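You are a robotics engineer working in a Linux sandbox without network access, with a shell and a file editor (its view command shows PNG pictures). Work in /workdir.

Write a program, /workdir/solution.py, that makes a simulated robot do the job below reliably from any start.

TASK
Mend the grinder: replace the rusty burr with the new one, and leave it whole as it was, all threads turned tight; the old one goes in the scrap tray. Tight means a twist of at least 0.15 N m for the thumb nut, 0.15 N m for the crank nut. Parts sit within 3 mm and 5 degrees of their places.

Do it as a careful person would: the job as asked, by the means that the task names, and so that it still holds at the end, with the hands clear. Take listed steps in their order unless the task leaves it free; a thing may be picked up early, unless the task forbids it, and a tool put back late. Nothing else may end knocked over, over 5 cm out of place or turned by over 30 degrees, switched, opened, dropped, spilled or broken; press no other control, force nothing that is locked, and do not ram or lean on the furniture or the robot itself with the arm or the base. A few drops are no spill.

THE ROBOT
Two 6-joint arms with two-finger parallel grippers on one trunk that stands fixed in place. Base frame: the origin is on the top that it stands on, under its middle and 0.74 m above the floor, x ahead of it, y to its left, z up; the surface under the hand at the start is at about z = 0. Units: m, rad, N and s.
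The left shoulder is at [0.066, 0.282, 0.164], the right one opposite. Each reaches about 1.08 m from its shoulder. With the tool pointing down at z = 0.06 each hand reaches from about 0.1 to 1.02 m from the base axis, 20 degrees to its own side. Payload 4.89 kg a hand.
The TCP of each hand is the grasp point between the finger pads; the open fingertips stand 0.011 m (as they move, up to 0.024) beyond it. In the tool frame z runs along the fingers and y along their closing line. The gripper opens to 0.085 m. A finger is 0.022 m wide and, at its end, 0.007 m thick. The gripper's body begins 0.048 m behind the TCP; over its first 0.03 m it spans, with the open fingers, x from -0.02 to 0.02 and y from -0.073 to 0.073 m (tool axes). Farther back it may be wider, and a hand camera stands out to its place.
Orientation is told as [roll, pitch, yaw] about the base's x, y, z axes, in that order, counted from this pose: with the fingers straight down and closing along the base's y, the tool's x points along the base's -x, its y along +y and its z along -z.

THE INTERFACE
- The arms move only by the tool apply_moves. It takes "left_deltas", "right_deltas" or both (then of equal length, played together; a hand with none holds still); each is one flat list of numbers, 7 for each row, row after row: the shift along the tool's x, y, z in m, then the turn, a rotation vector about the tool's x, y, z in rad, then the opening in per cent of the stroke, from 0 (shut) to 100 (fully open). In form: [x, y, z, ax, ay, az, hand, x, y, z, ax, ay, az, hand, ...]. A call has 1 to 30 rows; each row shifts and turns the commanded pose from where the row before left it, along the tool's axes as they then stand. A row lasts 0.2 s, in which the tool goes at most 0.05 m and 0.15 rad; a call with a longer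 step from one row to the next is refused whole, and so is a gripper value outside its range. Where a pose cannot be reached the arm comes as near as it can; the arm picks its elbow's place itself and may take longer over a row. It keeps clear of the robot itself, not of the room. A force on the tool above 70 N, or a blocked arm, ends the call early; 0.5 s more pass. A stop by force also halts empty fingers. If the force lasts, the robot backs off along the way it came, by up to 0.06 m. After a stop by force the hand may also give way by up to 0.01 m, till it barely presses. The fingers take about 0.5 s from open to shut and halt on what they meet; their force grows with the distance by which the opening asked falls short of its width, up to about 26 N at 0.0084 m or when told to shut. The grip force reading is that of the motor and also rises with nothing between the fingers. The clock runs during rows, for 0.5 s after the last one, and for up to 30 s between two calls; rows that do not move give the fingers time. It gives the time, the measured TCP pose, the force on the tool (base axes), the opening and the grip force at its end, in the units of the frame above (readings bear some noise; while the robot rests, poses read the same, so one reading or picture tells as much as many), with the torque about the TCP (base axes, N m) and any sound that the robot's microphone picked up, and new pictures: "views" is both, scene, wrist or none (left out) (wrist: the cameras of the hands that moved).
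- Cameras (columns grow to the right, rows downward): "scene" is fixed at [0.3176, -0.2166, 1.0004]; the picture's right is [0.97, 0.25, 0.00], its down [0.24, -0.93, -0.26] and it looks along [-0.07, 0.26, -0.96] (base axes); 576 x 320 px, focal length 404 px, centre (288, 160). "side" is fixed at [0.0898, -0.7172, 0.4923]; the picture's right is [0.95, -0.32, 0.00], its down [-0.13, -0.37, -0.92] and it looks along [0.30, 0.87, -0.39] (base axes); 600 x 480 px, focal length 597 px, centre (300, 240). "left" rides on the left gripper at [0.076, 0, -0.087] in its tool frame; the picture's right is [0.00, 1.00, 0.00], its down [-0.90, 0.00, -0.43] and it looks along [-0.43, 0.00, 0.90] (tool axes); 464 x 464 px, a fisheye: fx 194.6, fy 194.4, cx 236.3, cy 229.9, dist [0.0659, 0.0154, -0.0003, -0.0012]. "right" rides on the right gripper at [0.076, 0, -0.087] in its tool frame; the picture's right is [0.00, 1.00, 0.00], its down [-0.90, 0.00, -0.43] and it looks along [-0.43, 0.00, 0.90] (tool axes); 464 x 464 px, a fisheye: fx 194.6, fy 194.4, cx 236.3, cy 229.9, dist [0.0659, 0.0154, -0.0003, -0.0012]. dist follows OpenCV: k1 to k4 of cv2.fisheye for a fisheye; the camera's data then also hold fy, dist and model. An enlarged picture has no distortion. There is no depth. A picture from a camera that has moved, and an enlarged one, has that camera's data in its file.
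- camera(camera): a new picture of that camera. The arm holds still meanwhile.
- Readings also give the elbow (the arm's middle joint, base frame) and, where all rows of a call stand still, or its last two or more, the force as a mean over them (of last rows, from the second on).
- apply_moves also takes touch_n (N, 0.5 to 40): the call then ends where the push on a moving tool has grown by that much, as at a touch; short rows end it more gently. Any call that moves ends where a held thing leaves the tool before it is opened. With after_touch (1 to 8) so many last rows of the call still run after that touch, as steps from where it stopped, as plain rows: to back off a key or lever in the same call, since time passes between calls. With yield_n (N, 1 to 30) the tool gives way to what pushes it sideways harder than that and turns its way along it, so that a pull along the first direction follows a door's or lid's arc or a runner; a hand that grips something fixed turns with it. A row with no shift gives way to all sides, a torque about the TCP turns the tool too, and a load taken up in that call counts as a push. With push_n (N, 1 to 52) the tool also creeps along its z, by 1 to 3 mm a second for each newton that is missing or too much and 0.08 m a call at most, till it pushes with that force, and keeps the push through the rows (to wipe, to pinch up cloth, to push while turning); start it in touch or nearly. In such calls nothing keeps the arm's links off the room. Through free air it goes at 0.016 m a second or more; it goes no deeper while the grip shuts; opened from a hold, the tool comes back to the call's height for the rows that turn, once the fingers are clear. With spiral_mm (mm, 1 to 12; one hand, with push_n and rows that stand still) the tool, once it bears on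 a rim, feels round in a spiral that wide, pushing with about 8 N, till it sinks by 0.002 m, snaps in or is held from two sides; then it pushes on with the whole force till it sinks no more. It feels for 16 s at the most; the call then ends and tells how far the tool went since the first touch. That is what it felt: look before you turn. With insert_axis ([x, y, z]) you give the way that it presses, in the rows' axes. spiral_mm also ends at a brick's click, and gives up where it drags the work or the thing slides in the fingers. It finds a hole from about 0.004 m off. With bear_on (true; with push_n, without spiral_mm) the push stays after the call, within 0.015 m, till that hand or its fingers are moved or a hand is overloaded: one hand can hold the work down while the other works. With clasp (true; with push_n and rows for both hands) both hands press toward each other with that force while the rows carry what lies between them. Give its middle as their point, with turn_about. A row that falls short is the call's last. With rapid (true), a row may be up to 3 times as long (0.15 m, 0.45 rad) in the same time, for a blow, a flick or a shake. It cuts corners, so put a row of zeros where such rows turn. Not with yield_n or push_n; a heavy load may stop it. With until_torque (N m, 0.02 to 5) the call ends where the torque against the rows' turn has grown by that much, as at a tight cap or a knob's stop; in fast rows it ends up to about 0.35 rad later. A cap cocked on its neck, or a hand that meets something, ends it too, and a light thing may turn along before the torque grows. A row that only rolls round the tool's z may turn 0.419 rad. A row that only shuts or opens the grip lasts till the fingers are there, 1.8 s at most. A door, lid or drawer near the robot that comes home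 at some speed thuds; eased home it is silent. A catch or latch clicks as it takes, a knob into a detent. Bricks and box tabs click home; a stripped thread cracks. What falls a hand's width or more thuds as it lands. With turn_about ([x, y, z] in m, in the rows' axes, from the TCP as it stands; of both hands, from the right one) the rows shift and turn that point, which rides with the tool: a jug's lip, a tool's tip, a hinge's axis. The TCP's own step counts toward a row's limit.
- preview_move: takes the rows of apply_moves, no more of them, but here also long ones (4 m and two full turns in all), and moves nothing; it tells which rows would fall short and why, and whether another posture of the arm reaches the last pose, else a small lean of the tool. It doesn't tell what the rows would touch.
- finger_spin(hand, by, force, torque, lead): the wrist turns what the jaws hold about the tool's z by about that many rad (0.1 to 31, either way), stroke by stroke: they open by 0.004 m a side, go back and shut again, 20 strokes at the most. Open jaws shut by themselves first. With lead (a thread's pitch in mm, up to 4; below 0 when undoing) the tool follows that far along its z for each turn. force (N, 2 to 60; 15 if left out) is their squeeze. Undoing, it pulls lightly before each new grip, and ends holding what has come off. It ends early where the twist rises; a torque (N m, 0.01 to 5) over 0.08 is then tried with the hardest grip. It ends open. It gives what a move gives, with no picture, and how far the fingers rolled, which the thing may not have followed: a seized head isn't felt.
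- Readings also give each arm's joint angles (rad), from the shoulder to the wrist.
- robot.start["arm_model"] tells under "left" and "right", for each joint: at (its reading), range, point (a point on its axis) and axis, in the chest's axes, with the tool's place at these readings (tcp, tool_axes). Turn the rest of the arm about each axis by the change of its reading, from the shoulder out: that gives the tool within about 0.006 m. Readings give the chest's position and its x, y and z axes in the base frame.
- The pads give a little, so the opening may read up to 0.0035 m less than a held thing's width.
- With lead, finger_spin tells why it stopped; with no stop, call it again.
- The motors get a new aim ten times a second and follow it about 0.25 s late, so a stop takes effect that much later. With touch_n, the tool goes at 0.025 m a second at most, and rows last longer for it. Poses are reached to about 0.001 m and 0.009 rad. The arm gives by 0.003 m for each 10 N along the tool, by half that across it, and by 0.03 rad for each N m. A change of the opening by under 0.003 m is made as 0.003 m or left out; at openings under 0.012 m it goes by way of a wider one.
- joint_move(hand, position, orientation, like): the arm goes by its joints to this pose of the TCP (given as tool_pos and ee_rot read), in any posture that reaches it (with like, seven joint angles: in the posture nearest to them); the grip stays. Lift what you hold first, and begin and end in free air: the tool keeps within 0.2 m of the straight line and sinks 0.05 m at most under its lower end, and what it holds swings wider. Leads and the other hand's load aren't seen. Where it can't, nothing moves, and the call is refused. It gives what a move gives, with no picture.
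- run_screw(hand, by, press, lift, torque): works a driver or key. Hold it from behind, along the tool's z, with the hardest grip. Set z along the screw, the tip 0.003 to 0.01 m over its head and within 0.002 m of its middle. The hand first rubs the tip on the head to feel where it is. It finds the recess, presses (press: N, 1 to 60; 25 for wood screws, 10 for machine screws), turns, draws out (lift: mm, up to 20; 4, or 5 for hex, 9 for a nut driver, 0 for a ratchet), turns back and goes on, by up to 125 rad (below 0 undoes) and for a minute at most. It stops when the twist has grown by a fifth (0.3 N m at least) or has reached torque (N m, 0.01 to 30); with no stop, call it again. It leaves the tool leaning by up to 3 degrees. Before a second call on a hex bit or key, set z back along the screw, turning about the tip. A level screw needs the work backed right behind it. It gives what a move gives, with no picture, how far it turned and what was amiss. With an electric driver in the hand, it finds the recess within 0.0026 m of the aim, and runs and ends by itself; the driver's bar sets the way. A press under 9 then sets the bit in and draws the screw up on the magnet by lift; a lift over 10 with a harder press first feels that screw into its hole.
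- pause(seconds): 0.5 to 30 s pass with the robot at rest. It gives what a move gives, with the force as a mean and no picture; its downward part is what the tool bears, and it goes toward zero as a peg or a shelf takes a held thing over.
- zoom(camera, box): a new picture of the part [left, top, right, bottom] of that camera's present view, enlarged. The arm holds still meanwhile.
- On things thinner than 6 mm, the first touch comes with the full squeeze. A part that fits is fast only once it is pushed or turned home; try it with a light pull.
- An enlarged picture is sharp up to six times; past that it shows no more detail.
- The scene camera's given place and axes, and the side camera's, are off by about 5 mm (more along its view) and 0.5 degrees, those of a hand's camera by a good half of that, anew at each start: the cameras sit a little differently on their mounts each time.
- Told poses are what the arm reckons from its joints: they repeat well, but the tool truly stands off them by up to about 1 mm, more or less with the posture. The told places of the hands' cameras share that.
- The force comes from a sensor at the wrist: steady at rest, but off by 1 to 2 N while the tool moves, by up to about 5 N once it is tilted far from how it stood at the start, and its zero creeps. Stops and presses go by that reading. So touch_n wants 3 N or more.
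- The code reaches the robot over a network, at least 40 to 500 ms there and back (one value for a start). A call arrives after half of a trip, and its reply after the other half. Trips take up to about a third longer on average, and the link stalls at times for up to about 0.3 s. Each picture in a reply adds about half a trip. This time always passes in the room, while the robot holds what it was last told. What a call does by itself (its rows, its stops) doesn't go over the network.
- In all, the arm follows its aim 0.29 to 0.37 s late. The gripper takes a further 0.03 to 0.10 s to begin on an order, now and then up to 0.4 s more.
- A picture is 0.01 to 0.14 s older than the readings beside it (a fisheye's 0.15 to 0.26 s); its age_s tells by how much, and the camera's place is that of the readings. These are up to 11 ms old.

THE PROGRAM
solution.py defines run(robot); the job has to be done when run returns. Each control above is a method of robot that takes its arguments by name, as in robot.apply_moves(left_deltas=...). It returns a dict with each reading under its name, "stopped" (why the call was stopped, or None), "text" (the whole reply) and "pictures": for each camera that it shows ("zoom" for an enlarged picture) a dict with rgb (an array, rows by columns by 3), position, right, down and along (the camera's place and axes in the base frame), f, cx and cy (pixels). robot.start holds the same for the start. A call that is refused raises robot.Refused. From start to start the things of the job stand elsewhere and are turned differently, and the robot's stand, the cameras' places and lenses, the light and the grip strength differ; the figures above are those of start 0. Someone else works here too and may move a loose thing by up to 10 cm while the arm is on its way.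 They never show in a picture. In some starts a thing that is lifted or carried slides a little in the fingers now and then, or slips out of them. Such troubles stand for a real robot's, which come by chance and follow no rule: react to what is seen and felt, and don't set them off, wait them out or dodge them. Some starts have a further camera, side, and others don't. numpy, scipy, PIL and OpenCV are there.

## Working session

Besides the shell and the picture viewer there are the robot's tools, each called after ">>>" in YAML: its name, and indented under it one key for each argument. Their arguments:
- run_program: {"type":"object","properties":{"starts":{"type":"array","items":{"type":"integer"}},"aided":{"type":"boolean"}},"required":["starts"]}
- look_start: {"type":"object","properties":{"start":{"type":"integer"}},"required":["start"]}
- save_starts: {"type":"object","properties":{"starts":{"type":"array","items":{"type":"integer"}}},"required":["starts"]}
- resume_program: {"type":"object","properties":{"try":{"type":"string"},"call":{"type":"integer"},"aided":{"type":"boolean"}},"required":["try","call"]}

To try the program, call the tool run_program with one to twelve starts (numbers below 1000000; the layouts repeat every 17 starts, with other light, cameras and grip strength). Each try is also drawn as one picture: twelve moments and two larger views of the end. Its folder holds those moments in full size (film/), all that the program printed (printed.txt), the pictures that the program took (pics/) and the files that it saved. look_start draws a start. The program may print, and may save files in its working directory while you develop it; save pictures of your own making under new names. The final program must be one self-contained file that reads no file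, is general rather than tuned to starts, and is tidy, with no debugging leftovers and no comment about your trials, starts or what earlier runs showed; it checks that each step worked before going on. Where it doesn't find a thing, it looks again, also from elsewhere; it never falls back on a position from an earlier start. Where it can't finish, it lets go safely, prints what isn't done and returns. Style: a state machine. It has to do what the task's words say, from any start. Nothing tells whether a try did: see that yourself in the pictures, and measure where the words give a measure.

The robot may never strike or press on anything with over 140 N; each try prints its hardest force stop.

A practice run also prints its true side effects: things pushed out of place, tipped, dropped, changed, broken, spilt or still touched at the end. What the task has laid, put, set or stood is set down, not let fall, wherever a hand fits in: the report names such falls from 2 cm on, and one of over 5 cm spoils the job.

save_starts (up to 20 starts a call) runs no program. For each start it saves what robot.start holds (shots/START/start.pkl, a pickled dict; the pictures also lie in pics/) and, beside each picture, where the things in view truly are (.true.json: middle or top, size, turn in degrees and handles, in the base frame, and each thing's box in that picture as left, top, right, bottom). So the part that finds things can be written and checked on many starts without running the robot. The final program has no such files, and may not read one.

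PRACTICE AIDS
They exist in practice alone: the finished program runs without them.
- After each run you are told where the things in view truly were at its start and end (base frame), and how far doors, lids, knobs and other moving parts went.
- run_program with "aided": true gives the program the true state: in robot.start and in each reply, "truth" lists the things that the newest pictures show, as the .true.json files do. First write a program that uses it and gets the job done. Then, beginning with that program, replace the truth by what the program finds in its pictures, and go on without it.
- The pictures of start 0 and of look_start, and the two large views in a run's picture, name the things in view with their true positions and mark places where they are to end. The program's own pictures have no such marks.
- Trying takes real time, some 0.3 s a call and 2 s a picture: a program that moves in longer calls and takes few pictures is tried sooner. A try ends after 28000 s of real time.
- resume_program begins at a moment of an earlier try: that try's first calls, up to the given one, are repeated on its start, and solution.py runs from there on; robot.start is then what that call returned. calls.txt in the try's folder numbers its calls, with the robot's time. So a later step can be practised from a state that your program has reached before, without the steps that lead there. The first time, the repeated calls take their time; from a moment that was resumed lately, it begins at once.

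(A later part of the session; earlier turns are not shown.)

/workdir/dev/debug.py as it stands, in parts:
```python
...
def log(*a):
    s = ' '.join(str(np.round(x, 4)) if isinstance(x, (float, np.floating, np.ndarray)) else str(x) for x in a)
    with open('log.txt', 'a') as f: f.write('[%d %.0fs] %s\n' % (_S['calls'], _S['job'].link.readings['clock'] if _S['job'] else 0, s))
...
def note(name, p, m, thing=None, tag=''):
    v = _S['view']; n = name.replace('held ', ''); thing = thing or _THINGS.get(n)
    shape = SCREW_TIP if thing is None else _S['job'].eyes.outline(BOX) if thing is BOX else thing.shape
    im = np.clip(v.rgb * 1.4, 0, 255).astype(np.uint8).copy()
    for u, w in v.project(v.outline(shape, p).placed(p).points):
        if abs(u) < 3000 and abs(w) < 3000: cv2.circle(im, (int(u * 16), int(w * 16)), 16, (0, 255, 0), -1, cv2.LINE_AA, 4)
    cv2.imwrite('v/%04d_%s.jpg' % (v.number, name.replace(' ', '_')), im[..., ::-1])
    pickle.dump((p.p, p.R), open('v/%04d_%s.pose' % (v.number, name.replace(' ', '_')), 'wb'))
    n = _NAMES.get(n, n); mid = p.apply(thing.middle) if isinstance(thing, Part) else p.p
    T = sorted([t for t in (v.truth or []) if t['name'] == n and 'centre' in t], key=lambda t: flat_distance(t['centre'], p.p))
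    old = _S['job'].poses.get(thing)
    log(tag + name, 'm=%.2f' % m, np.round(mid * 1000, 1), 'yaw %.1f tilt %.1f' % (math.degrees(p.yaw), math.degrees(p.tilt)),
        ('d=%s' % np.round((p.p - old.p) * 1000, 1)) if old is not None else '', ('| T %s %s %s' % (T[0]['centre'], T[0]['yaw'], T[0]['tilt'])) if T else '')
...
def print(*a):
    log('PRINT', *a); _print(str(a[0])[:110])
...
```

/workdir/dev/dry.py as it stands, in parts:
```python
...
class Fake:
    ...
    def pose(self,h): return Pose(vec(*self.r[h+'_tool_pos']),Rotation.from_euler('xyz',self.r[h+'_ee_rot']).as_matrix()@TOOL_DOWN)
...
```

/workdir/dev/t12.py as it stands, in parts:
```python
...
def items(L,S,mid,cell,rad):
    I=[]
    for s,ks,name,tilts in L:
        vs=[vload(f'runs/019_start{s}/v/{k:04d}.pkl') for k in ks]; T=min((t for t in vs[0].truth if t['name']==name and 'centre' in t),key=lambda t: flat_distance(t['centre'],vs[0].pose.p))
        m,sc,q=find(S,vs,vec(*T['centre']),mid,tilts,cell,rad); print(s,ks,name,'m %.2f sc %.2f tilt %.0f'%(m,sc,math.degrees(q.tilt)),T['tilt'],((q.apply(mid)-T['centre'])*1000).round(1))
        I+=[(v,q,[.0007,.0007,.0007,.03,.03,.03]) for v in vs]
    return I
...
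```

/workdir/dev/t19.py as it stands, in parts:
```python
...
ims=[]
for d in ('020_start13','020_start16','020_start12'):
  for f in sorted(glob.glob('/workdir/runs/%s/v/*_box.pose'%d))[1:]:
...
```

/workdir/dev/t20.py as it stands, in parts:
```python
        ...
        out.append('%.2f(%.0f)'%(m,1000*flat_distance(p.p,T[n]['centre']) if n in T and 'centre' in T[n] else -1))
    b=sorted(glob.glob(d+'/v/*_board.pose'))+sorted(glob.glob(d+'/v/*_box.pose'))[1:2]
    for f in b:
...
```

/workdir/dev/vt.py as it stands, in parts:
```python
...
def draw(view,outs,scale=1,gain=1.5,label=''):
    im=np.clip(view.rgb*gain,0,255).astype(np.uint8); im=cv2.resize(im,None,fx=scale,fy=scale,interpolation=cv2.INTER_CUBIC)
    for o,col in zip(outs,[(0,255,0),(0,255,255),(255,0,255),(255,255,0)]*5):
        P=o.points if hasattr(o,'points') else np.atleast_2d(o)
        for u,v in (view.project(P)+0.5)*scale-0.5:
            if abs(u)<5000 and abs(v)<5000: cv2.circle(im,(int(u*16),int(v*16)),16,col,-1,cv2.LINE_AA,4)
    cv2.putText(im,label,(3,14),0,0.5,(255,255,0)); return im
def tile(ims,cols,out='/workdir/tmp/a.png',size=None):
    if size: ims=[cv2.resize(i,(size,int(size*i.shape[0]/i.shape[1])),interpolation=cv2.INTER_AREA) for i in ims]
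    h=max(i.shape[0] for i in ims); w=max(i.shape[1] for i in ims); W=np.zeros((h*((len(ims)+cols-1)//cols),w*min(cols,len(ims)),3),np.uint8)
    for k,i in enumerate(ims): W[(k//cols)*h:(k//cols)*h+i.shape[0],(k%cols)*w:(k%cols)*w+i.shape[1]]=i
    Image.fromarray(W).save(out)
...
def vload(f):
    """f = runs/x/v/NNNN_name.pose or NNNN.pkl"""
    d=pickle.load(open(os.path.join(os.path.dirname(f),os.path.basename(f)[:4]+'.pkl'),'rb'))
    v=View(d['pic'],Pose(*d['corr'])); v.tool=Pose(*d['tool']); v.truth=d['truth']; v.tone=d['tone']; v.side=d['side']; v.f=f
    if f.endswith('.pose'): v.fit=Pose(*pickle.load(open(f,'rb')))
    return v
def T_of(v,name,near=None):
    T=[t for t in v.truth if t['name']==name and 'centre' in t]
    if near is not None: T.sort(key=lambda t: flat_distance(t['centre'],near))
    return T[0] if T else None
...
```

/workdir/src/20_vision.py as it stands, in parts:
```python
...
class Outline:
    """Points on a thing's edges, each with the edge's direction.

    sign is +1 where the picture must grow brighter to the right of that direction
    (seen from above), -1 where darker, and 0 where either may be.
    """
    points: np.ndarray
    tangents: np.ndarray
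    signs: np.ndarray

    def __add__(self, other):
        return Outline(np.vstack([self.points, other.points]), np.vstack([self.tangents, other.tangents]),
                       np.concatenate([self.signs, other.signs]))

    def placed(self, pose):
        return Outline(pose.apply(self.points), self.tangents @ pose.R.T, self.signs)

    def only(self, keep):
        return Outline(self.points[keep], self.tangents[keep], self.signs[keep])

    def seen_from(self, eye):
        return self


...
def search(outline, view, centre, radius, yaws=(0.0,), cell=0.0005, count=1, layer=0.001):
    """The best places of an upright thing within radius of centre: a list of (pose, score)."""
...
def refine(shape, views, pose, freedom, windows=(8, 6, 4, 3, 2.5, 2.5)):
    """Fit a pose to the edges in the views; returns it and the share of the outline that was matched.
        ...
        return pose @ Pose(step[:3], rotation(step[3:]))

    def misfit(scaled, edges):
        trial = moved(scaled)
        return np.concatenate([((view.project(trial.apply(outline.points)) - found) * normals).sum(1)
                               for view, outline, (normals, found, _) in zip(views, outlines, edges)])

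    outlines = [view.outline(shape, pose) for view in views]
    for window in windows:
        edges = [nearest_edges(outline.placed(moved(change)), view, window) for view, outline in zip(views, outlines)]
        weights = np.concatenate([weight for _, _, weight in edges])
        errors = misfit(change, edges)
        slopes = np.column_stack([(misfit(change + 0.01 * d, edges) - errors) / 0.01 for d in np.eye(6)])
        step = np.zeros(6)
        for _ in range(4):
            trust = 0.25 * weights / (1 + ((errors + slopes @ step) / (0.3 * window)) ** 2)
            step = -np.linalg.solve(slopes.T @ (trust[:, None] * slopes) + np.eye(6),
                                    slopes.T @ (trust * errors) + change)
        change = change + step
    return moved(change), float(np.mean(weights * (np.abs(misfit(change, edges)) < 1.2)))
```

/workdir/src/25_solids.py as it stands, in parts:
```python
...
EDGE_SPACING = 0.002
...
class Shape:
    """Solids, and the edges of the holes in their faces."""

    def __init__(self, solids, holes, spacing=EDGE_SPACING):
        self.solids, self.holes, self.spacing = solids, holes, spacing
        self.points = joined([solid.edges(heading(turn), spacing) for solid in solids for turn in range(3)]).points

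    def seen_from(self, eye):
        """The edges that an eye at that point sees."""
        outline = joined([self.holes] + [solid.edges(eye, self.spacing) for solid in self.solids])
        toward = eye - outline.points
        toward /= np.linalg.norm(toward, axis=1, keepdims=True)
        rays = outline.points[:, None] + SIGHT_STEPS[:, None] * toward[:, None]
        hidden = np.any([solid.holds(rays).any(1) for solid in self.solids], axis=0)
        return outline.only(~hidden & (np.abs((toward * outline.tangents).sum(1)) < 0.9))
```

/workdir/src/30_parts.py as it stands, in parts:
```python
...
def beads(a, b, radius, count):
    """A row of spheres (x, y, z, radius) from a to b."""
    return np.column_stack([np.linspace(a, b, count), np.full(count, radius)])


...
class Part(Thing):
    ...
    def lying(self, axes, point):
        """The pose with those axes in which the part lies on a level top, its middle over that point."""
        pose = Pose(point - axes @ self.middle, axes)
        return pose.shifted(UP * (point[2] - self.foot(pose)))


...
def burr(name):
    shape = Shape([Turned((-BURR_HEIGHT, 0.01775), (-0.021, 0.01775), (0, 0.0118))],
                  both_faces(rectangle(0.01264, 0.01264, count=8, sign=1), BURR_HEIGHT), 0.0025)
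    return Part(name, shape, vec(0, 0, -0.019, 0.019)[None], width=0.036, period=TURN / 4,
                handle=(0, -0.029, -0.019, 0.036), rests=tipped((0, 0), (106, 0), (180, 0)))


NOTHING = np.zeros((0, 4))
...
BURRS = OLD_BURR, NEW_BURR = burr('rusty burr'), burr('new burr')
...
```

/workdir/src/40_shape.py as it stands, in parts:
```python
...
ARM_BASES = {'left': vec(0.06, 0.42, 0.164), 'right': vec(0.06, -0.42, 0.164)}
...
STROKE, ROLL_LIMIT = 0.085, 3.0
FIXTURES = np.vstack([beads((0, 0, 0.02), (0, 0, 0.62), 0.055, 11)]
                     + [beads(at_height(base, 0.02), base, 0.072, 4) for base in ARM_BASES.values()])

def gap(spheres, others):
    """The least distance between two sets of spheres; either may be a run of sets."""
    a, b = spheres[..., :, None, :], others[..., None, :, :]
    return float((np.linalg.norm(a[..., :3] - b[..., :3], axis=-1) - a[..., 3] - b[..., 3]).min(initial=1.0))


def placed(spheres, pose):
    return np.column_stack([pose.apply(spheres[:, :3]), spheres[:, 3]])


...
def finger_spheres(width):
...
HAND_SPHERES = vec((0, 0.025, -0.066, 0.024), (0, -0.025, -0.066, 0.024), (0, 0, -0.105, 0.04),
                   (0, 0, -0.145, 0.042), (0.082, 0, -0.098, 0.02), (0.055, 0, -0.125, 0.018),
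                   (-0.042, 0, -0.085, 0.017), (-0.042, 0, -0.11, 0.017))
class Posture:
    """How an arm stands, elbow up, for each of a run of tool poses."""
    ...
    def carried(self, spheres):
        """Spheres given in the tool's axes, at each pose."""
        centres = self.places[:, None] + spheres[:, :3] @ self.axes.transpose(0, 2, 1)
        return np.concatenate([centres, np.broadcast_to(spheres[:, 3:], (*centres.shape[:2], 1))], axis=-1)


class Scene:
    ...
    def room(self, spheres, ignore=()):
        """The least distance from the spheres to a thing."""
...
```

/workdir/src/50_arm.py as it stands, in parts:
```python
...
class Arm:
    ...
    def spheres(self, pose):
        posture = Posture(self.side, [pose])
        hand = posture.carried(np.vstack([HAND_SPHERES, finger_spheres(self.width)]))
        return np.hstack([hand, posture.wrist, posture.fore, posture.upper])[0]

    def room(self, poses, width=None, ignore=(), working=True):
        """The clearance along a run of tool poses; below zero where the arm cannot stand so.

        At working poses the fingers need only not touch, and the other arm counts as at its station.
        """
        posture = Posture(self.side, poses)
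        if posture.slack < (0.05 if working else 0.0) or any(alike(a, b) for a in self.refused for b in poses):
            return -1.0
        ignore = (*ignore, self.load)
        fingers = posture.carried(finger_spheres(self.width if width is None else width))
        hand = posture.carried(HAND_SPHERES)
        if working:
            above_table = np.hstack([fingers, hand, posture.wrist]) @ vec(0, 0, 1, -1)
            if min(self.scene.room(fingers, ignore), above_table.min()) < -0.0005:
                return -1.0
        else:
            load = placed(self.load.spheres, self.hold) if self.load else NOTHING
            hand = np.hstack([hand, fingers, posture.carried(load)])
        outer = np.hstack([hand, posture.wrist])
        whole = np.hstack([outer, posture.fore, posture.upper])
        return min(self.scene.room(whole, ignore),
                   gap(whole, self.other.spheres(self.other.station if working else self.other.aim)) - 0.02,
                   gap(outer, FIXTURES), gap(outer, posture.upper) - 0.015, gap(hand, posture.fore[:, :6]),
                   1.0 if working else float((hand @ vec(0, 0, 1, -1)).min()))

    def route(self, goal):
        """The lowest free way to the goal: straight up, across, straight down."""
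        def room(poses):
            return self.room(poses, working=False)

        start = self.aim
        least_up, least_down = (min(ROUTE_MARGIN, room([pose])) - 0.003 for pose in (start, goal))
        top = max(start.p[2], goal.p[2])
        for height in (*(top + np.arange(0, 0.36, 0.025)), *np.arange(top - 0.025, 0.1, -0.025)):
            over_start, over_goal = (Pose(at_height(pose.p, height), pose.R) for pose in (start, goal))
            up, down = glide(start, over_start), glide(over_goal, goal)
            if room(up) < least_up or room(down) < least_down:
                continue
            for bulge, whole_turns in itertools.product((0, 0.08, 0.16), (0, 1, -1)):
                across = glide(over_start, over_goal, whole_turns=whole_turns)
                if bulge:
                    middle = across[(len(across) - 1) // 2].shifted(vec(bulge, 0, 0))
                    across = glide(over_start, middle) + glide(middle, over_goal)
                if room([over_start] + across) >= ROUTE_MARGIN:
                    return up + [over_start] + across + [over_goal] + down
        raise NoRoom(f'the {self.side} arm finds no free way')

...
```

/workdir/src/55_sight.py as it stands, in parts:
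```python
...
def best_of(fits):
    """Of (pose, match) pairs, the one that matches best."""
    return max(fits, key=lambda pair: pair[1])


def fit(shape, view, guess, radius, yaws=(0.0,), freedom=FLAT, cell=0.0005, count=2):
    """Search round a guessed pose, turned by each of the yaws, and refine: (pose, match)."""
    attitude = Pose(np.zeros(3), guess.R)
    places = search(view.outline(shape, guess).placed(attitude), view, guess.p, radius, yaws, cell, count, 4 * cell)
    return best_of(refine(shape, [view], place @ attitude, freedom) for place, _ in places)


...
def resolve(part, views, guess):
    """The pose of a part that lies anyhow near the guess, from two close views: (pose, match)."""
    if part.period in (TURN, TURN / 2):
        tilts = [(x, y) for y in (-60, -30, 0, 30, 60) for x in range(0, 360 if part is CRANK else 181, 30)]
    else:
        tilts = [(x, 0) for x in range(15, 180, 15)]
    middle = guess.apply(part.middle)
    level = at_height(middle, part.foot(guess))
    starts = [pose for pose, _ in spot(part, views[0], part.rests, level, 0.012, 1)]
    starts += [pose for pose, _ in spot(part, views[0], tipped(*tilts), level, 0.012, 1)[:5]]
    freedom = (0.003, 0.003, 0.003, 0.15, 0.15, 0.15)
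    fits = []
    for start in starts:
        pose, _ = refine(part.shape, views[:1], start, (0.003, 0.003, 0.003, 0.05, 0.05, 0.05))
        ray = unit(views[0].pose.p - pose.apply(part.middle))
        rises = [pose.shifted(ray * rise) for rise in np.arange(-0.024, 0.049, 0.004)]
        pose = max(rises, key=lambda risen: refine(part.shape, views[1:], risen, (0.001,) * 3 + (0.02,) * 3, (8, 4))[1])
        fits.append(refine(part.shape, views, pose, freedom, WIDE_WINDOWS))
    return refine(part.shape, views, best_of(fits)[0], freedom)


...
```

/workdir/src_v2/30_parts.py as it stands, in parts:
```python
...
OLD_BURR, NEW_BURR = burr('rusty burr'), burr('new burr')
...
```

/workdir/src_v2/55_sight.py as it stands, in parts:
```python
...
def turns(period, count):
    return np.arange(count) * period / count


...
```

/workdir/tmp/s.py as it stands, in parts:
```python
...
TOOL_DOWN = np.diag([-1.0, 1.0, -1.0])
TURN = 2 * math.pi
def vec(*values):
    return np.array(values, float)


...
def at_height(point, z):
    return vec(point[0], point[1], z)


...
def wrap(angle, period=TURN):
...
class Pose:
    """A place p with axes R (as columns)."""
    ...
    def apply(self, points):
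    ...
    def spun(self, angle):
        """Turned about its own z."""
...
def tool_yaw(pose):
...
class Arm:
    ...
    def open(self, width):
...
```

```bash
cd /workdir && cut -c1-260 runs/021_start10/log.txt | head -50; echo; cut -c1-200 runs/021_start8/log.txt | sed -n 5,30p
```

```text
[0 0s] ===== 0 SURVEY 
[8 14s] scan scrap tray [ 0.394 -0.196] 90; box [0.331 0.035] 135; spares board [0.401 0.322] 65; leaflet [0.524 0.108] -3;
[11 22s] box m=0.68 [331.4  36.1  -0.4] yaw 133.7 tilt 0.0 d=[ 0.4  1.1 -0.4] | T [0.329, 0.037, 0.053] -91.0 0
[14 25s] crank m=0.98 [301.1   7.4 207.5] yaw -136.4 tilt 0.0 d=[-0.1  0.1 -0. ] | T [0.298, 0.008, 0.207] -136.0 0
[14 25s] ===== 1 CALIBRATE 
[36 61s] mounting 7 [1.5721 0.2725 0.324 ] [ 0.0007  0.0016 -0.002 ] [328.6339  36.8613 211.5004] 0.0013
[58 96s] mounting 7 [ 1.0208 -0.9666 -3.0069] [-0.0002  0.0022  0.0003] [328.7571  37.243  211.499 ] 0.0004
[61 100s] box m=0.74 [329.4  38.2   0.2] yaw 133.9 tilt 0.0 d=[-2.   2.2  0.2] | T [0.329, 0.037, 0.053] -91.0 0
[64 103s] crank m=0.97 [299.4   9.3 207.8] yaw -136.1 tilt 0.1 d=[ 0.  -0.   0.2] | T [0.298, 0.008, 0.207] -136.0 0
[67 108s] spares board m=1.00 [398.4 325.1   0.1] yaw 65.5 tilt 0.0 d=[-2.6  3.1  0.1] | T [0.399, 0.324, 0.013] -115.0 0
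[67 108s] ===== 2 SEARCH new burr
[73 114s] resolve new burr m=0.23 [387.3 313.2  31.4] yaw -80.2 tilt 80.1  | T [0.368, 0.309, 0.025] -80.0 0
[76 120s] suspects [0.3984 0.3251] [([np.float64(0.366), np.float64(0.309), np.float64(0.015)], 0.85), ([np.float64(0.367), np.float64(0.309), np.float64(0.015)], 0.62), ([np.float64(0.469), np.float64(0.335), np.float64(0.016)], 0.59)]
[82 128s] resolve new burr m=0.51 [367.8 309.5  24.8] yaw 9.8 tilt 0.3  | T [0.368, 0.309, 0.025] -80.0 0
[88 138s] resolve new burr m=0.27 [459.5 346.3   0.6] yaw 65.5 tilt 80.0  | T [0.368, 0.309, 0.025] -80.0 0
[91 144s] suspects [0.4  0.36] [([np.float64(0.366), np.float64(0.308), np.float64(0.015)], 0.78), ([np.float64(0.469), np.float64(0.375), np.float64(0.016)], 0.53), ([np.float64(0.47), np.float64(0.301), np.float64(0.016)], 0.53)]
[94 149s] suspects [0.4 0.2] [([np.float64(0.388), np.float64(0.12), np.float64(0.016)], 0.57), ([np.float64(0.377), np.float64(0.12), np.float64(0.016)], 0.57), ([np.float64(0.38), np.float64(0.13), np.float64(0.016)], 0.51)]
[97 156s] suspects [0.24 0.36] [([np.float64(0.291), np.float64(0.418), np.float64(0.015)], 0.55), ([np.float64(0.291), np.float64(0.427), np.float64(0.015)], 0.55), ([np.float64(0.291), np.float64(0.383), np.float64(0.015)], 0.54)]
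[100 162s] suspects [0.56 0.36] [([np.float64(0.472), np.float64(0.294), np.float64(0.016)], 0.62), ([np.float64(0.487), np.float64(0.328), np.float64(0.015)], 0.57), ([np.float64(0.48), np.float64(0.315), np.float64(0.014)], 0.49)]
[106 171s] resolve new burr m=0.29 [473.5 293.1  10.3] yaw 89.9 tilt 81.8  | T [0.368, 0.309, 0.025] -80.0 0
[112 182s] resolve new burr m=0.25 [389.  120.5   0.5] yaw -178.8 tilt 88.9  | T [0.368, 0.309, 0.025] -80.0 0
[118 190s] resolve new burr m=0.29 [390.4 119.4   9.3] yaw 179.0 tilt 93.8  | T [0.368, 0.309, 0.025] -80.0 0
[124 200s] resolve new burr m=0.30 [479.  314.5  13.7] yaw -90.9 tilt 73.9  | T [0.368, 0.309, 0.025] -80.0 0
[130 209s] resolve new burr m=0.26 [297.7 429.1  12.7] yaw -90.0 tilt 78.1  | T [0.368, 0.309, 0.025] -80.0 0
[133 215s] suspects [0.4  0.52] [([np.float64(0.329), np.float64(0.472), np.float64(0.016)], 0.51), ([np.float64(0.329), np.float64(0.541), np.float64(0.016)], 0.5), ([np.float64(0.329), np.float64(0.526), np.float64(0.016)], 0.5)]
[136 222s] suspects [0.24 0.2 ] [([np.float64(0.291), np.float64(0.121), np.float64(0.016)], 0.63), ([np.float64(0.322), np.float64(0.12), np.float64(0.016)], 0.63), ([np.float64(0.281), np.float64(0.121), np.float64(0.016)], 0.58)]
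[139 229s] suspects [0.56 0.2 ] [([np.float64(0.509), np.float64(0.121), np.float64(0.015)], 0.51)]
[142 236s] suspects [0.24 0.52] [([np.float64(0.291), np.float64(0.447), np.float64(0.015)], 0.52), ([np.float64(0.291), np.float64(0.472), np.float64(0.016)], 0.52), ([np.float64(0.291), np.float64(0.458), np.float64(0.015)], 0.51)]
[145 242s] suspects [0.56 0.52] [([np.float64(0.509), np.float64(0.496), np.float64(0.015)], 0.51), ([np.float64(0.508), np.float64(0.537), np.float64(0.015)], 0.51), ([np.float64(0.509), np.float64(0.486), np.float64(0.015)], 0.51)]
[148 249s] suspects [0.4  0.04] [([np.float64(0.381), np.float64(-0.048), np.float64(0.017)], 0.52), ([np.float64(0.348), np.float64(0.026), np.float64(0.104)], 0.48)]
[149 257s]    STOP/SOUND  ["left hand out of reach, approached as far as the arm can: row 21 (row 21: the arm would meet the robot's body; short by 0.011 m and 0.0 rad)"]
[149 257s] PRINT SEARCH: the left arm fell short
[149 257s] ===== 3 RECOVER new burr
[153 265s] box m=0.74 [329.1  38.4   0.2] yaw 133.9 tilt 0.0 d=[-0.3  0.1  0.2] | T [0.329, 0.037, 0.053] -91.0 0
[153 265s] ===== 4 SEARCH new burr
[159 274s] resolve new burr m=0.19 [400.8 313.5  16.9] yaw -17.8 tilt 89.8  | T [0.368, 0.309, 0.025] -80.0 0
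[162 280s] suspects [0.3984 0.3251] [([np.float64(0.366), np.float64(0.309), np.float64(0.015)], 0.87), ([np.float64(0.469), np.float64(0.335), np.float64(0.016)], 0.59), ([np.float64(0.367), np.float64(0.309), np.float64(0.015)], 0.58)]
[168 288s] resolve new burr m=0.49 [367.3 309.3  25.2] yaw 9.8 tilt 0.8  | T [0.368, 0.309, 0.025] -80.0 0
[174 297s] resolve new burr m=0.20 [468.2 341.2  -5.1] yaw -116.4 tilt 97.1  | T [0.368, 0.309, 0.025] -80.0 0
[177 303s] suspects [0.4  0.36] [([np.float64(0.366), np.float64(0.308), np.float64(0.015)], 0.81), ([np.float64(0.367), np.float64(0.308), np.float64(0.015)], 0.51), ([np.float64(0.329), np.float64(0.276), np.float64(0.015)], 0.49)]
[180 308s] suspects [0.4 0.2] [([np.float64(0.342), np.float64(0.12), np.float64(0.016)], 0.55), ([np.float64(0.327), np.float64(0.121), np.float64(0.016)], 0.55)]
[183 315s] suspects [0.24 0.36] [([np.float64(0.291), np.float64(0.418), np.float64(0.016)], 0.57), ([np.float64(0.291), np.float64(0.427), np.float64(0.016)], 0.53), ([np.float64(0.291), np.float64(0.438), np.float64(0.015)], 0.49)]
[186 321s] suspects [0.56 0.36] [([np.float64(0.489), np.float64(0.333), np.float64(0.015)], 0.59), ([np.float64(0.611), np.float64(0.306), np.float64(0.015)], 0.52), ([np.float64(0.478), np.float64(0.374), np.float64(0.014)], 0.49)]
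[192 330s] resolve new burr m=0.31 [487.1 330.3  23.2] yaw 65.9 tilt 106.0  | T [0.368, 0.309, 0.025] -80.0 0
[198 339s] resolve new burr m=0.32 [294.7 422.7  -0.4] yaw -89.8 tilt 97.5  | T [0.368, 0.309, 0.025] -80.0 0
[204 350s] resolve new burr m=0.41 [328.6 122.    3.8] yaw 178.6 tilt 90.5  | T [0.368, 0.309, 0.025] -80.0 0
[210 358s] resolve new burr m=0.35 [326.8 128.1  -6.7] yaw 179.0 tilt 99.0  | T [0.368, 0.309, 0.025] -80.0 0
[216 368s] resolve new burr m=0.26 [624.6 297.3  16.7] yaw 178.2 tilt 85.3  | T [0.368, 0.309, 0.025] -80.0 0
[219 375s] suspects [0.4  0.52] [([np.float64(0.469), np.float64(0.582), np.float64(0.016)], 0.53), ([np.float64(0.47), np.float64(0.461), np.float64(0.016)], 0.49)]
[222 382s] suspects [0.24 0.2 ] [([np.float64(0.291), np.float64(0.132), np.float64(0.015)], 0.47), ([np.float64(0.276), np.float64(0.132), np.float64(0.015)], 0.45)]

[14 24s] ===== 1 CALIBRATE 
[36 63s] mounting 7 [-0.2416  1.044  -2.5728] [-0.0026 -0.0008  0.0005] [211.08    57.9622 211.4983] 0.0005
[58 99s] mounting 7 [ 5.8202  2.4896 -3.6844] [0.001  0.0013 0.0021] [211.6298  58.0143 211.4955] 0.0011
[61 103s] box m=0.79 [211.9  59.    0.2] yaw 22.8 tilt 0.0 d=[0.1 6.3 0.2] | T [0.211, 0.058, 0.053] -22.0 0
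[64 106s] crank m=0.88 [227.3  20.2 207.7] yaw -68.1 tilt 0.1 d=[-0.1 -0.   0.1] | T [0.228, 0.019, 0.207] -67.0 0
[67 111s] spares board m=0.94 [243.7 365.6  -0. ] yaw 105.6 tilt 0.0 d=[-3.3 12.1 -0. ] | T [0.243, 0.365, 0.013] -74.0 0
[67 111s] ===== 2 SEARCH new burr
[68 113s]    STOP/SOUND  ["left hand out of reach, approached as far as the arm can: row 6 (row 6: the arm would meet the robot's body; short by 0.007 m and 0.0 rad)"]
[68 113s] PRINT SEARCH: the left arm fell short
[68 113s] ===== 3 RECOVER new burr
[72 122s] box m=0.80 [211.8  58.7   0.3] yaw 22.7 tilt 0.0 d=[-0.1 -0.2  0.3] | T [0.211, 0.058, 0.053] -22.0 0
[72 122s] ===== 4 SEARCH new burr
[78 132s] resolve new burr m=0.14 [241.6 378.2  28.9] yaw -130.9 tilt 88.1  | T [0.199, 0.29, 0.022] 173.0 28
[81 138s] suspects [0.2437 0.3656] [([np.float64(0.227), np.float64(0.439), np.float64(0.014)], 0.64), ([np.float64(0.199), np.float64(0.289), np.float64(0.015)], 0.57), ([np.float64(0.201), np.float6
[87 148s] resolve new burr m=0.33 [226.9 443.9  12.6] yaw -90.1 tilt 83.8  | T [0.199, 0.29, 0.022] 173.0 28
[93 157s] resolve new burr m=0.37 [198.4 290.1  20.6] yaw -25.9 tilt 28.3  | T [0.199, 0.29, 0.022] 173.0 28
[96 163s] suspects [0.24 0.36] [([np.float64(0.201), np.float64(0.294), np.float64(0.016)], 0.53), ([np.float64(0.202), np.float64(0.295), np.float64(0.015)], 0.51), ([np.float64(0.189), np.float64(0.
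[99 169s] suspects [0.24 0.52] [([np.float64(0.227), np.float64(0.443), np.float64(0.015)], 0.58), ([np.float64(0.191), np.float64(0.433), np.float64(0.015)], 0.56), ([np.float64(0.24), np.float64(0.4
[102 175s] suspects [0.4  0.36] [([np.float64(0.33), np.float64(0.351), np.float64(0.015)], 0.49), ([np.float64(0.314), np.float64(0.409), np.float64(0.015)], 0.48), ([np.float64(0.32), np.float64(0.3
[103 180s]    STOP/SOUND  ["left hand out of reach, approached as far as the arm can: row 13 (row 13: the arm would meet the robot's body; short by 0.003 m and 0.0 rad)"]
[103 180s] PRINT SEARCH: the left arm fell short
[103 180s] ===== 5 RECOVER new burr
[107 188s] box m=0.78 [211.7  59.2   0.3] yaw 22.7 tilt 0.1 d=[-0.   0.5  0.3] | T [0.211, 0.058, 0.053] -22.0 0
[107 188s] ===== 6 SEARCH new burr
[113 197s] resolve new burr m=0.20 [241.5 378.3  18.8] yaw -132.4 tilt 90.3  | T [0.199, 0.29, 0.022] 173.0 28
[116 203s] suspects [0.2437 0.3656] [([np.float64(0.201), np.float64(0.293), np.float64(0.016)], 0.57), ([np.float64(0.203), np.float64(0.296), np.float64(0.015)], 0.49), ([np.float64(0.193), np.float
```

```bash
cd /workdir && cat > dev/m1.py <<'EOF'
exec(open('/workdir/dev/vt.py').read())
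ims=[]
for f in sys.argv[3:]:
    if f.endswith('.pkl'): ims.append(draw(vload(f),[],gain=1.4,label=f[-20:]))
    else: ims.append(np.array(Image.open(f)))
tile(ims,int(sys.argv[1]),size=int(sys.argv[2]))
EOF
R=runs/021_start10/v; python3 dev/m1.py 3 460 $R/0079.pkl $R/0082.pkl $R/0082_new_burr.jpg runs/021_start8/v/0090.pkl runs/021_start8/v/0093_new_burr.jpg $R/0097.pkl; grep -h "out of reach" runs/021_*/trace.txt | cut -c1-130; grep -h -o "row [0-9]*: .*rad)" runs/021_*/log.txt | cut -c1-150
```

```text
149 apply_moves {'left_deltas': 22} t=257.2 l [0.1047, 0.3416, 0.2573] [0.003, 0.448, -0.679] F[0.0, 0.2, 0.9] T[-0.1, -0.02, -0.0
235 apply_moves {'left_deltas': 25} t=418.0 l [0.0934, 0.3334, 0.244] [0.001, 0.452, -1.201] F[0.0, 0.3, 1.2] T[-0.13, 0.03, -0.01
321 apply_moves {'left_deltas': 29} t=583.1 l [0.0771, 0.3295, 0.2454] [-0.005, 0.45, -1.725] F[0.1, 0.3, 1.3] T[-0.12, 0.06, -0.0
407 apply_moves {'left_deltas': 16} t=745.1 l [0.0609, 0.3334, 0.2588] [0.003, 0.454, -2.246] F[0.7, -0.3, 0.7] T[0.02, 0.15, 0.03
499 apply_moves {'left_deltas': 15} t=917.5 l [0.1395, 0.2309, 0.1611] [0.0, -0.005, -1.724] F[0.3, 0.0, 0.0] T[0.0, 0.04, 0.01] w
630 apply_moves {'right_deltas': 2} t=1168.6 l [0.4184, 0.4205, 0.401] [0.002, 0.0, 0.005] F[0.2, 0.3, 0.2] T[-0.05, 0.0, 0.0] w0.
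68 apply_moves {'left_deltas': 7} t=113.4 l [0.2222, 0.2938, 0.1535] [-0.003, 0.002, -1.882] F[-0.3, 0.3, 0.3] T[-0.04, -0.03, 0.0
103 apply_moves {'left_deltas': 14} t=180.4 l [0.0705, 0.3296, 0.2494] [0.002, 0.448, -1.878] F[0.1, -0.5, -0.4] T[0.09, 0.0, 0.01
120 apply_moves {'left_deltas': 10} t=211.8 l [0.2209, 0.2887, 0.1549] [0.002, 0.002, -1.356] F[-0.7, 0.4, 0.3] T[-0.06, -0.1, 0.0
155 apply_moves {'left_deltas': 14} t=278.4 l [0.0882, 0.331, 0.2401] [0.002, 0.445, -1.358] F[-0.4, -0.7, 1.2] T[0.01, -0.06, -0.
190 apply_moves {'left_deltas': 15} t=342.7 l [0.1022, 0.3378, 0.2519] [-0.005, 0.452, -0.836] F[-0.8, -0.9, 1.5] T[0.04, -0.17, -
246 apply_moves {'left_deltas': 26} t=448.2 l [-0.0088, 0.2328, 0.1705] [-0.004, 0.002, -2.407] F[-0.7, 0.1, 0.5] T[-0.03, -0.11, 
row 21: the arm would meet the robot's body; short by 0.011 m and 0.0 rad)
row 25: the arm would meet the robot's body; short by 0.034 m and 0.0 rad)
row 29: the arm would meet the robot's body; short by 0.036 m and 0.0 rad)
row 15: the arm would meet the robot's body; short by 0.012 m and 0.0 rad)
row 14: the arm would meet the robot's body; short by 0.026 m and 0.0 rad)
row 1: the arm would meet the other arm; short by 0.02 m and 0.0 rad)
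row 6: the arm would meet the robot's body; short by 0.007 m and 0.0 rad)
row 13: the arm would meet the robot's body; short by 0.003 m and 0.0 rad)
row 9: the arm would meet the robot's body; short by 0.018 m and 0.0 rad)
row 14: the arm would meet the robot's body; short by 0.031 m and 0.0 rad)
row 14: the arm would meet the robot's body; short by 0.005 m and 0.0 rad)
row 25: the arm would meet the robot's body; short by 0.032 m and 0.0 rad)
```

View /workdir/tmp/a.png

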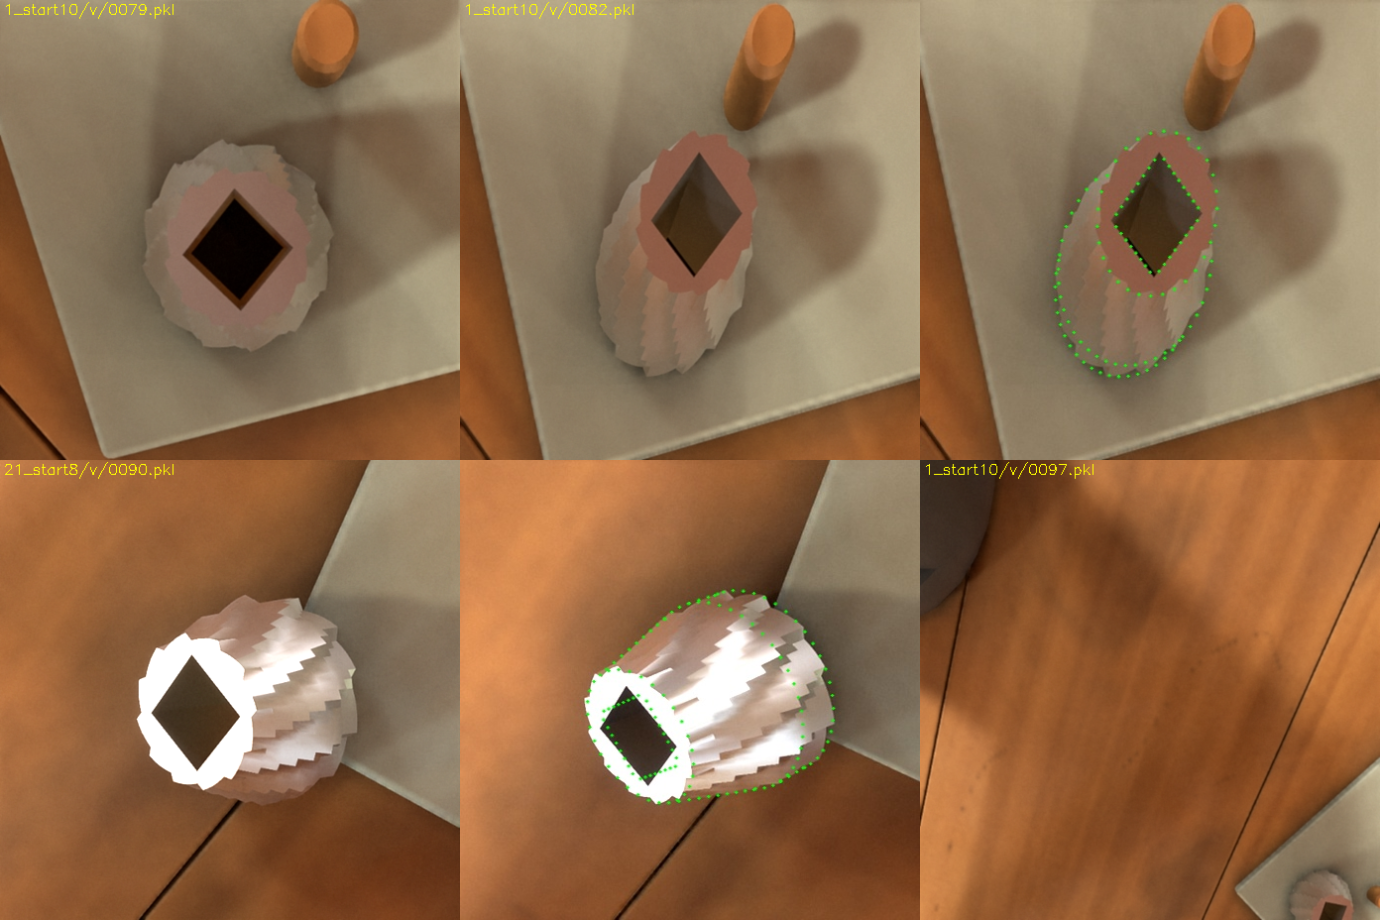

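```bash
cd /workdir && cat > dev/t21.py <<'EOF'
exec(open('/workdir/dev/vt.py').read())
import re
for f in sorted(glob.glob('/workdir/runs/0*/trace.txt')):
    L=open(f).read().split('\n')
    for l in L:
        if 'would meet' not in l: continue
        m=re.findall(r'([lr]) (\[.*?\]) (\[.*?\]) F.*? w([\d.-]+)',l)
        if len(m)<2: continue
        A={h:(Pose(vec(*eval(p)),Rotation.from_euler('xyz',eval(r)).as_matrix()@TOOL_DOWN),float(w)) for h,p,r,w in m}
        h='l' if 'left_deltas' in l else 'r'; side=dict(l='left',r='right'); o='r' if h=='l' else 'l'
        def parts(h):
            po=Posture(side[h],[A[h][0]]); return dict(fing=po.carried(finger_spheres(A[h][1])),hand=po.carried(HAND_SPHERES[:4]),cam=po.carried(HAND_SPHERES[4:6]),back=po.carried(HAND_SPHERES[6:]),wrist=po.wrist,fore=po.fore,upper=po.upper)
        P=parts(h); O=parts(o); G={}
        for k in ('fing','hand','cam','back','wrist','fore','upper'):
            if k!='upper': G[k+'-base']=gap(P[k],FIXTURES[11:])
            G[k+'-pole']=gap(P[k],FIXTURES[:11])
            if k not in ('fore','upper'): G[k+'-upper']=gap(P[k],P['upper'])
            for j in O: G[k+'-O'+j]=gap(P[k],O[j])
        print(f[14:26],h,A[h][0].p,'y%.1f p%.1f w%.3f'%(tool_yaw(A[h][0]),math.pi-A[h][0].tilt,A[h][1]),'body' if 'body' in l else 'other' if 'other arm' in l else '?',' '.join('%s %.3f'%(k,v) for k,v in sorted(G.items(),key=lambda x:x[1])[:3]))
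EOF
python3 dev/t21.py | tail -40
```

```text
019_start14/ l [0.2024 0.2801 0.1227] y0.9 p0.0 w0.085 body fing-upper 0.015 cam-upper 0.041 hand-upper 0.045
019_start4/t r [0.1874 0.2041 0.1264] y-0.3 p0.4 w0.085 other cam-Oupper 0.016 fing-Oupper 0.025 hand-Oupper 0.039
021_start10/ l [0.1047 0.3416 0.2573] y-0.7 p0.4 w0.085 body fing-upper 0.023 fing-base 0.041 hand-upper 0.077
021_start10/ l [0.0934 0.3334 0.244 ] y-1.2 p0.5 w0.085 body fing-upper 0.013 fing-base 0.046 hand-upper 0.069
021_start10/ l [0.0771 0.3295 0.2454] y-1.7 p0.5 w0.085 body fing-upper 0.013 fing-base 0.035 hand-upper 0.070
021_start10/ l [0.0609 0.3334 0.2588] y-2.2 p0.5 w0.085 body fing-upper 0.025 fing-base 0.032 hand-upper 0.079
021_start10/ l [0.1395 0.2309 0.1611] y-1.7 p0.0 w0.085 body fing-upper 0.022 hand-upper 0.056 cam-upper 0.077
021_start10/ r [0.1377 0.442  0.2627] y-0.5 p0.4 w0.085 other upper-pole -0.037 fing-base 0.031 fing-Oupper 0.038
021_start8/t l [0.2222 0.2938 0.1535] y-1.9 p0.0 w0.085 body fing-upper 0.026 hand-upper 0.057 fing-base 0.063
021_start8/t l [0.0705 0.3296 0.2494] y-1.9 p0.4 w0.085 body fing-upper 0.016 fing-base 0.034 hand-upper 0.073
021_start8/t l [0.2209 0.2887 0.1549] y-1.4 p0.0 w0.085 body fing-upper 0.022 hand-upper 0.057 cam-base 0.084
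021_start8/t l [0.0882 0.331  0.2401] y-1.4 p0.4 w0.085 body fing-upper 0.010 fing-base 0.040 hand-upper 0.066
021_start8/t l [0.1022 0.3378 0.2519] y-0.8 p0.5 w0.085 body fing-upper 0.021 fing-base 0.042 hand-upper 0.074
021_start8/t l [-0.0088  0.2328  0.1705] y-2.4 p0.0 w0.085 body fing-upper 0.020 hand-upper 0.055 cam-upper 0.075
```

```bash
cd /workdir && python3 - <<'EOF'
f='src/50_arm.py'; s=open(f).read()
a=s.index("        fingers = posture.carried(finger_spheres(self.width if"); b=s.index("    def route(self, goal):")
s=s[:a]+'''        fingers = posture.carried(finger_spheres(self.width if width is None else width))
        body = np.hstack([posture.carried(HAND_SPHERES), posture.wrist])
        outer = np.hstack([fingers, body])
        if working:
            if min(self.scene.room(fingers, ignore), (outer @ vec(0, 0, 1, -1)).min()) < -0.0005:
                return -1.0
        else:
            load = placed(self.load.spheres, self.hold) if self.load else NOTHING
            body = outer = np.hstack([outer, posture.carried(load)])
        links = np.hstack([posture.fore, posture.upper])
        other = self.other.spheres(self.other.station if working else self.other.aim)
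        return min(self.scene.room(np.hstack([body, links]), ignore),
                   1.0 if working else float((outer @ vec(0, 0, 1, -1)).min()),
                   gap(np.hstack([body, links]), other) - 0.02, gap(fingers, other[-ARM_SPHERES:]) - 0.03,
                   gap(outer, FIXTURES), gap(links, POLE) + 0.025,
                   gap(outer, posture.upper) - 0.028, gap(posture.carried(HAND_SPHERES), posture.fore[:, :6]))

'''+s[b:]
s=s.replace("other[-ARM_SPHERES:]","other[len(HAND_SPHERES) + fingers.shape[1]:]")
open(f,'w').write(s)
f='src/40_shape.py'; s=open(f).read()
s=s.replace('''FIXTURES = np.vstack([beads((0, 0, 0.02), (0, 0, 0.62), 0.055, 11)]
                     + [beads(at_height(base, 0.02), base, 0.072, 4) for base in ARM_BASES.values()])''','''POLE = beads((0, 0, 0.02), (0, 0, 0.62), 0.055, 11)
FIXTURES = np.vstack([POLE] + [beads(at_height(base, 0.02), base, 0.072, 4) for base in ARM_BASES.values()])''')
open(f,'w').write(s)
EOF
cat dev/t14.py; grep -h "resolve" runs/021_*/log.txt | awk '{print $1,$6}' | tr '\n' ' '; (OMP_NUM_THREADS=1 timeout 550 python3 dev/dry.py 0,1,2,3,4,5,6,7,8,9,10,11,12,13,14,15,16 2>&1 | grep -v "is mended" | sed 's/np.float64//g' | cut -c1-60 | paste - - - -)
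```

```text
exec(open('/workdir/dev/vt.py').read())
import time,re,ast
P={'crank':CRANK,'hopper':HOPPER,'crank nut':CRANK_NUT,'first thumb nut':THUMB_NUTS[0],'new burr':NEW_BURR,'rusty burr':OLD_BURR}
MID={CRANK:vec(.042,0,.0098)}
D=[]
for f in sorted(glob.glob('runs/019_start*/log.txt')):
    for l in open(f):
        m=re.search(r"DROP (.*?) \[.*?\] (\{.*\}) (\[.*\])",l)
        if m and m[1] in P: D.append((f[:-8],P[m[1]],ast.literal_eval(m[2]),ast.literal_eval(m[3])))
mode=sys.argv[1]; ims=[]
for d,part,T,ks in D[int(sys.argv[2])::2]:
    vs=[vload(f'{d}/v/{k:04d}.pkl') for k in ks]; c=vec(*T['centre']); t=time.time(); z0=T['foot_top_z'][0]
    tag='%s %-10s tilt %3d z0 %.3f'%(d[14:],part.name[:10],T['tilt'],z0)
    if mode=='spot':
        v=vs[1]; centre=c+vec(.03,.02,0)
        if not v.inside(v.project(c),15): print(tag,'outside'); continue
        F=spot(part,v,part.rests,at_height(centre,.088 if z0>.06 else 0),.15,6)
        G=sorted([(*refine(part.shape,[v],p,(.002,.002,.002,.08,.08,.08),(5,4,3,2.5,2)),s) for p,s in F],key=lambda r:-r[1])
        others=[vec(*t['centre']) for t in v.truth if 'centre' in t and ('nut' in t['name'] or 'burr' in t['name']) and flat_distance(t['centre'],c)>.01]
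        def rep(L):
            L=[(p,s) for p,s in L if flat_distance(p.apply(part.middle),c)<.012 or (flat_distance(p.apply(part.middle),c)>.03 and all(flat_distance(p.apply(part.middle),o)>.02 for o in others))]
            L.sort(key=lambda r:-r[1]); h=[i for i,(p,s) in enumerate(L) if flat_distance(p.apply(part.middle),c)<.012]; m=[s for p,s in L if flat_distance(p.apply(part.middle),c)>.03]
            return 'rank %s %.2f/%.2f'%(h[:1],L[h[0]][1] if h else 0,m[0])
        print(tag,rep(F),'|',rep([(p,m) for p,m,s in G]),'|',rep([(p,(m+s)/2) for p,m,s in G]),'t %.1f'%(time.time()-t))
        if len(ims)<6: ims.append(draw(v,[v.outline(part.shape,p).placed(p) for p,m,s in G[:3]],gain=1.3,label=tag))
    elif len(vs)==4:
        g=part.lying(part.rests[0],at_height(c+vec(.004,-.003,0),.088 if z0>.06 else 0)); q,m=resolve(part,vs[2:],g)
        print(tag,'m %.2f tilt %.0f'%(m,math.degrees(q.tilt)),((q.apply(MID.get(part,part.middle))-c)*1000).round(1),'t %.1f'%(time.time()-t))
if ims: tile(ims,3,out='/workdir/tmp/a%s.png'%sys.argv[2])
[73 m=0.23 [82 m=0.51 [88 m=0.27 [106 m=0.29 [112 m=0.25 [118 m=0.29 [124 m=0.30 [130 m=0.26 [159 m=0.19 [168 m=0.49 [174 m=0.20 [192 m=0.31 [198 m=0.32 [204 m=0.41 [210 m=0.35 [216 m=0.26 [245 m=0.23 [254 m=0.51 [260 m=0.39 [278 m=0.30 [284 m=0.27 [290 m=0.32 [296 m=0.35 [302 m=0.29 [331 m=0.22 [340 m=0.51 [346 m=0.20 [364 m=0.30 [370 m=0.24 [376 m=0.25 [382 m=0.28 [388 m=0.36 [417 m=0.20 [426 m=0.51 [432 m=0.24 [450 m=0.40 [456 m=0.26 [462 m=0.29 [468 m=0.30 [474 m=0.31 [509 m=0.20 [518 m=0.50 [524 m=0.31 [542 m=0.33 [548 m=0.23 [554 m=0.27 [560 m=0.29 [566 m=0.29 [596 m=0.21 [602 m=0.24 [608 m=0.39 [615 m=0.32 [621 m=0.33 [78 m=0.14 [87 m=0.33 [93 m=0.37 [113 m=0.20 [130 m=0.11 [139 m=0.33 [145 m=0.40 [165 m=0.10 [174 m=0.31 [180 m=0.43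 [200 m=0.15 [209 m=0.20 [215 m=0.42 [233 m=0.28 [239 m=0.34 [245 m=0.38 start 0	  calls 905 rows 4087 troubles 0 6s [('l', 'f', (0.47)), ('r	start 1	  calls 900 rows 3974 troubles 0 4s [('l', 'f', (1.01)), ('r
start 2	  calls 898 rows 3917 troubles 0 4s [('l', 'f', (1.24)), ('l	start 3	  calls 906 rows 4162 troubles 0 4s [('l', 'f', (0.85)), ('r
start 4	  calls 900 rows 3999 troubles 0 5s [('l', 'f', (0.46)), ('r	start 5	  calls 902 rows 4036 troubles 0 5s [('l', 'f', (0.62)), ('r
start 6	  calls 899 rows 3932 troubles 0 5s [('l', 'f', (1.01)), ('r	start 7	  calls 904 rows 4081 troubles 0 5s [('l', 'f', (0.54)), ('r
start 8	  calls 1438 rows 4230 troubles 0 9s [('l', 'f', (1.24)), ('	start 9	  calls 906 rows 4158 troubles 0 6s [('l', 'f', (0.7)), ('r'
start 10	  calls 902 rows 4049 troubles 0 6s [('l', 'f', (0.46)), ('r	start 11	  calls 898 rows 3951 troubles 0 5s [('l', 'f', (1.24)), ('l
start 12	  calls 902 rows 4019 troubles 0 6s [('l', 'f', (0.54)), ('r	start 13	  calls 895 rows 3851 troubles 0 4s [('l', 'f', (1.24)), ('l
start 14	  calls 900 rows 4008 troubles 0 6s [('l', 'f', (0.54)), ('r	start 15	  calls 902 rows 4033 troubles 0 6s [('l', 'f', (0.39)), ('r
start 16	  calls 900 rows 3981 troubles 0 5s [('l', 'f', (0.46)), ('r		
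```

```bash
cd /workdir && python3 - <<'EOF'
def edit(f,*pairs):
    s=open(f).read()
    for a,b in pairs:
        assert a in s,a
        s=s.replace(a,b)
    open(f,'w').write(s)
edit('src/20_vision.py',
("""    signs: np.ndarray

    def __add__""","""    signs: np.ndarray
    roughness = 0.0

    def __add__"""),
("""    for window in windows:
        edges = [nearest""","""    tolerance = max(1.2, shape.roughness * views[0].focal.mean() / np.linalg.norm(views[0].pose.p - pose.p))
    for window in np.maximum(windows, round(4 * tolerance) / 2):
        edges = [nearest"""),
("edges)) < 1.2)))","edges)) < tolerance)))"))
edit('src/25_solids.py',
('''    """Solids, and the edges of the holes in their faces."""

    def __init__(self, solids, holes, spacing=EDGE_SPACING):
        self.solids, self.holes, self.spacing = solids, holes, spacing''','''    """Solids, and the edges of the holes in their faces; roughness is how far the real edges stray from them."""

    def __init__(self, solids, holes, spacing=EDGE_SPACING, roughness=0.0):
        self.solids, self.holes, self.spacing, self.roughness = solids, holes, spacing, roughness'''))
edit('src/30_parts.py',("BURR_HEIGHT), 0.0025)","BURR_HEIGHT), 0.0025, 0.0005)"))
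edit('src/55_sight.py',
("""    return refine(part.shape, views, best_of(fits)[0], freedom)
""","""    pose, _ = best_of(fits)
    spins = turns(part.period, 6) if part in BURRS else [0.0]
    return best_of(refine(part.shape, views, pose.spun(spin), freedom) for spin in spins)
"""))
EOF
cat > dev/ed.py <<'EOF'
def edit(f,*pairs):
    s=open('/workdir/'+f).read()
    for a,b in pairs:
        assert a in s,a
        s=s.replace(a,b)
    open('/workdir/'+f,'w').write(s)
def between(f,a,b,new):
    s=open('/workdir/'+f).read(); i=s.index(a); j=s.index(b,i) if b else len(s)
    open('/workdir/'+f,'w').write(s[:i]+new+s[j:])
EOF
cat > dev/t22.py <<'EOF'
exec(open('/workdir/dev/vt.py').read())
import time,re,ast
NEW_BURR.shape.roughness=OLD_BURR.shape.roughness=float(sys.argv[1])
D=[]
for d,ks in (('021_start10',(82,168,73,204,260,450,608,388)),('021_start8',(93,145,180,215,245,239)),('020_start13',(487,))):
    for k in ks: D.append(([vload(f'runs/{d}/v/{j:04d}.pkl') for j in (k-3,k)],Pose(*pickle.load(open(f'runs/{d}/v/{k:04d}_new_burr.pose','rb'))).apply(NEW_BURR.middle),'burr'))
for d in glob.glob('runs/020_start1[062]')+glob.glob('runs/018_*'):
    F=sorted(glob.glob(d+'/v/*[0-9]_new_burr.pose'))
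    for a,b in zip(F,F[1:]):
        if int(b[-18:-14])-int(a[-18:-14])==3 and not os.path.exists(a[:-13]+'board.pose'): v=vload(b); D.append(([vload(a),v],v.fit.apply(NEW_BURR.middle),'burr'))
for f in sorted(glob.glob('runs/019_start*/log.txt')):
    for l in open(f):
        m=re.search(r"DROP (.*?) \[.*?\] (\{.*\}) (\[.*\])",l)
        if m and 'burr' in m[1]:
            ks=ast.literal_eval(m[3])
            if len(ks)==4: D.append(([vload(f'{f[:-8]}/v/{k:04d}.pkl') for k in ks[2:]],vec(*ast.literal_eval(m[2])['centre']),m[1].replace('new ','')))
for vs,c,n in D:
    t=time.time(); T=T_of(vs[0],n) or T_of(vs[1],n)
    q,m=resolve(NEW_BURR,vs,NEW_BURR.lying(np.eye(3),at_height(c+vec(.003,-.002,0),0)))
    e=(q.apply(NEW_BURR.middle)-T['centre'])*1000 if T else vec(99,99,99)
    print(vs[1].f[5:-4],n[0],'m %.2f'%m,*(('tilt %.1f/%d'%(math.degrees(q.tilt),T['tilt']),'yaw %.1f'%math.degrees(wrap(q.yaw-math.radians(T['yaw']),TURN/4)),e.round(1)) if abs(e).max()<12 else ['FALSE']),'%.0fs'%(time.time()-t))
EOF
export OMP_NUM_THREADS=1; python3 dev/t22.py 0.0003 > tmp/o1 & python3 dev/t22.py 0.0006 > tmp/o2; wait; paste tmp/o1 <(cut -d' ' -f3- tmp/o2) | column -t -s$'\t'
```

```text
bash: column: command not found
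```

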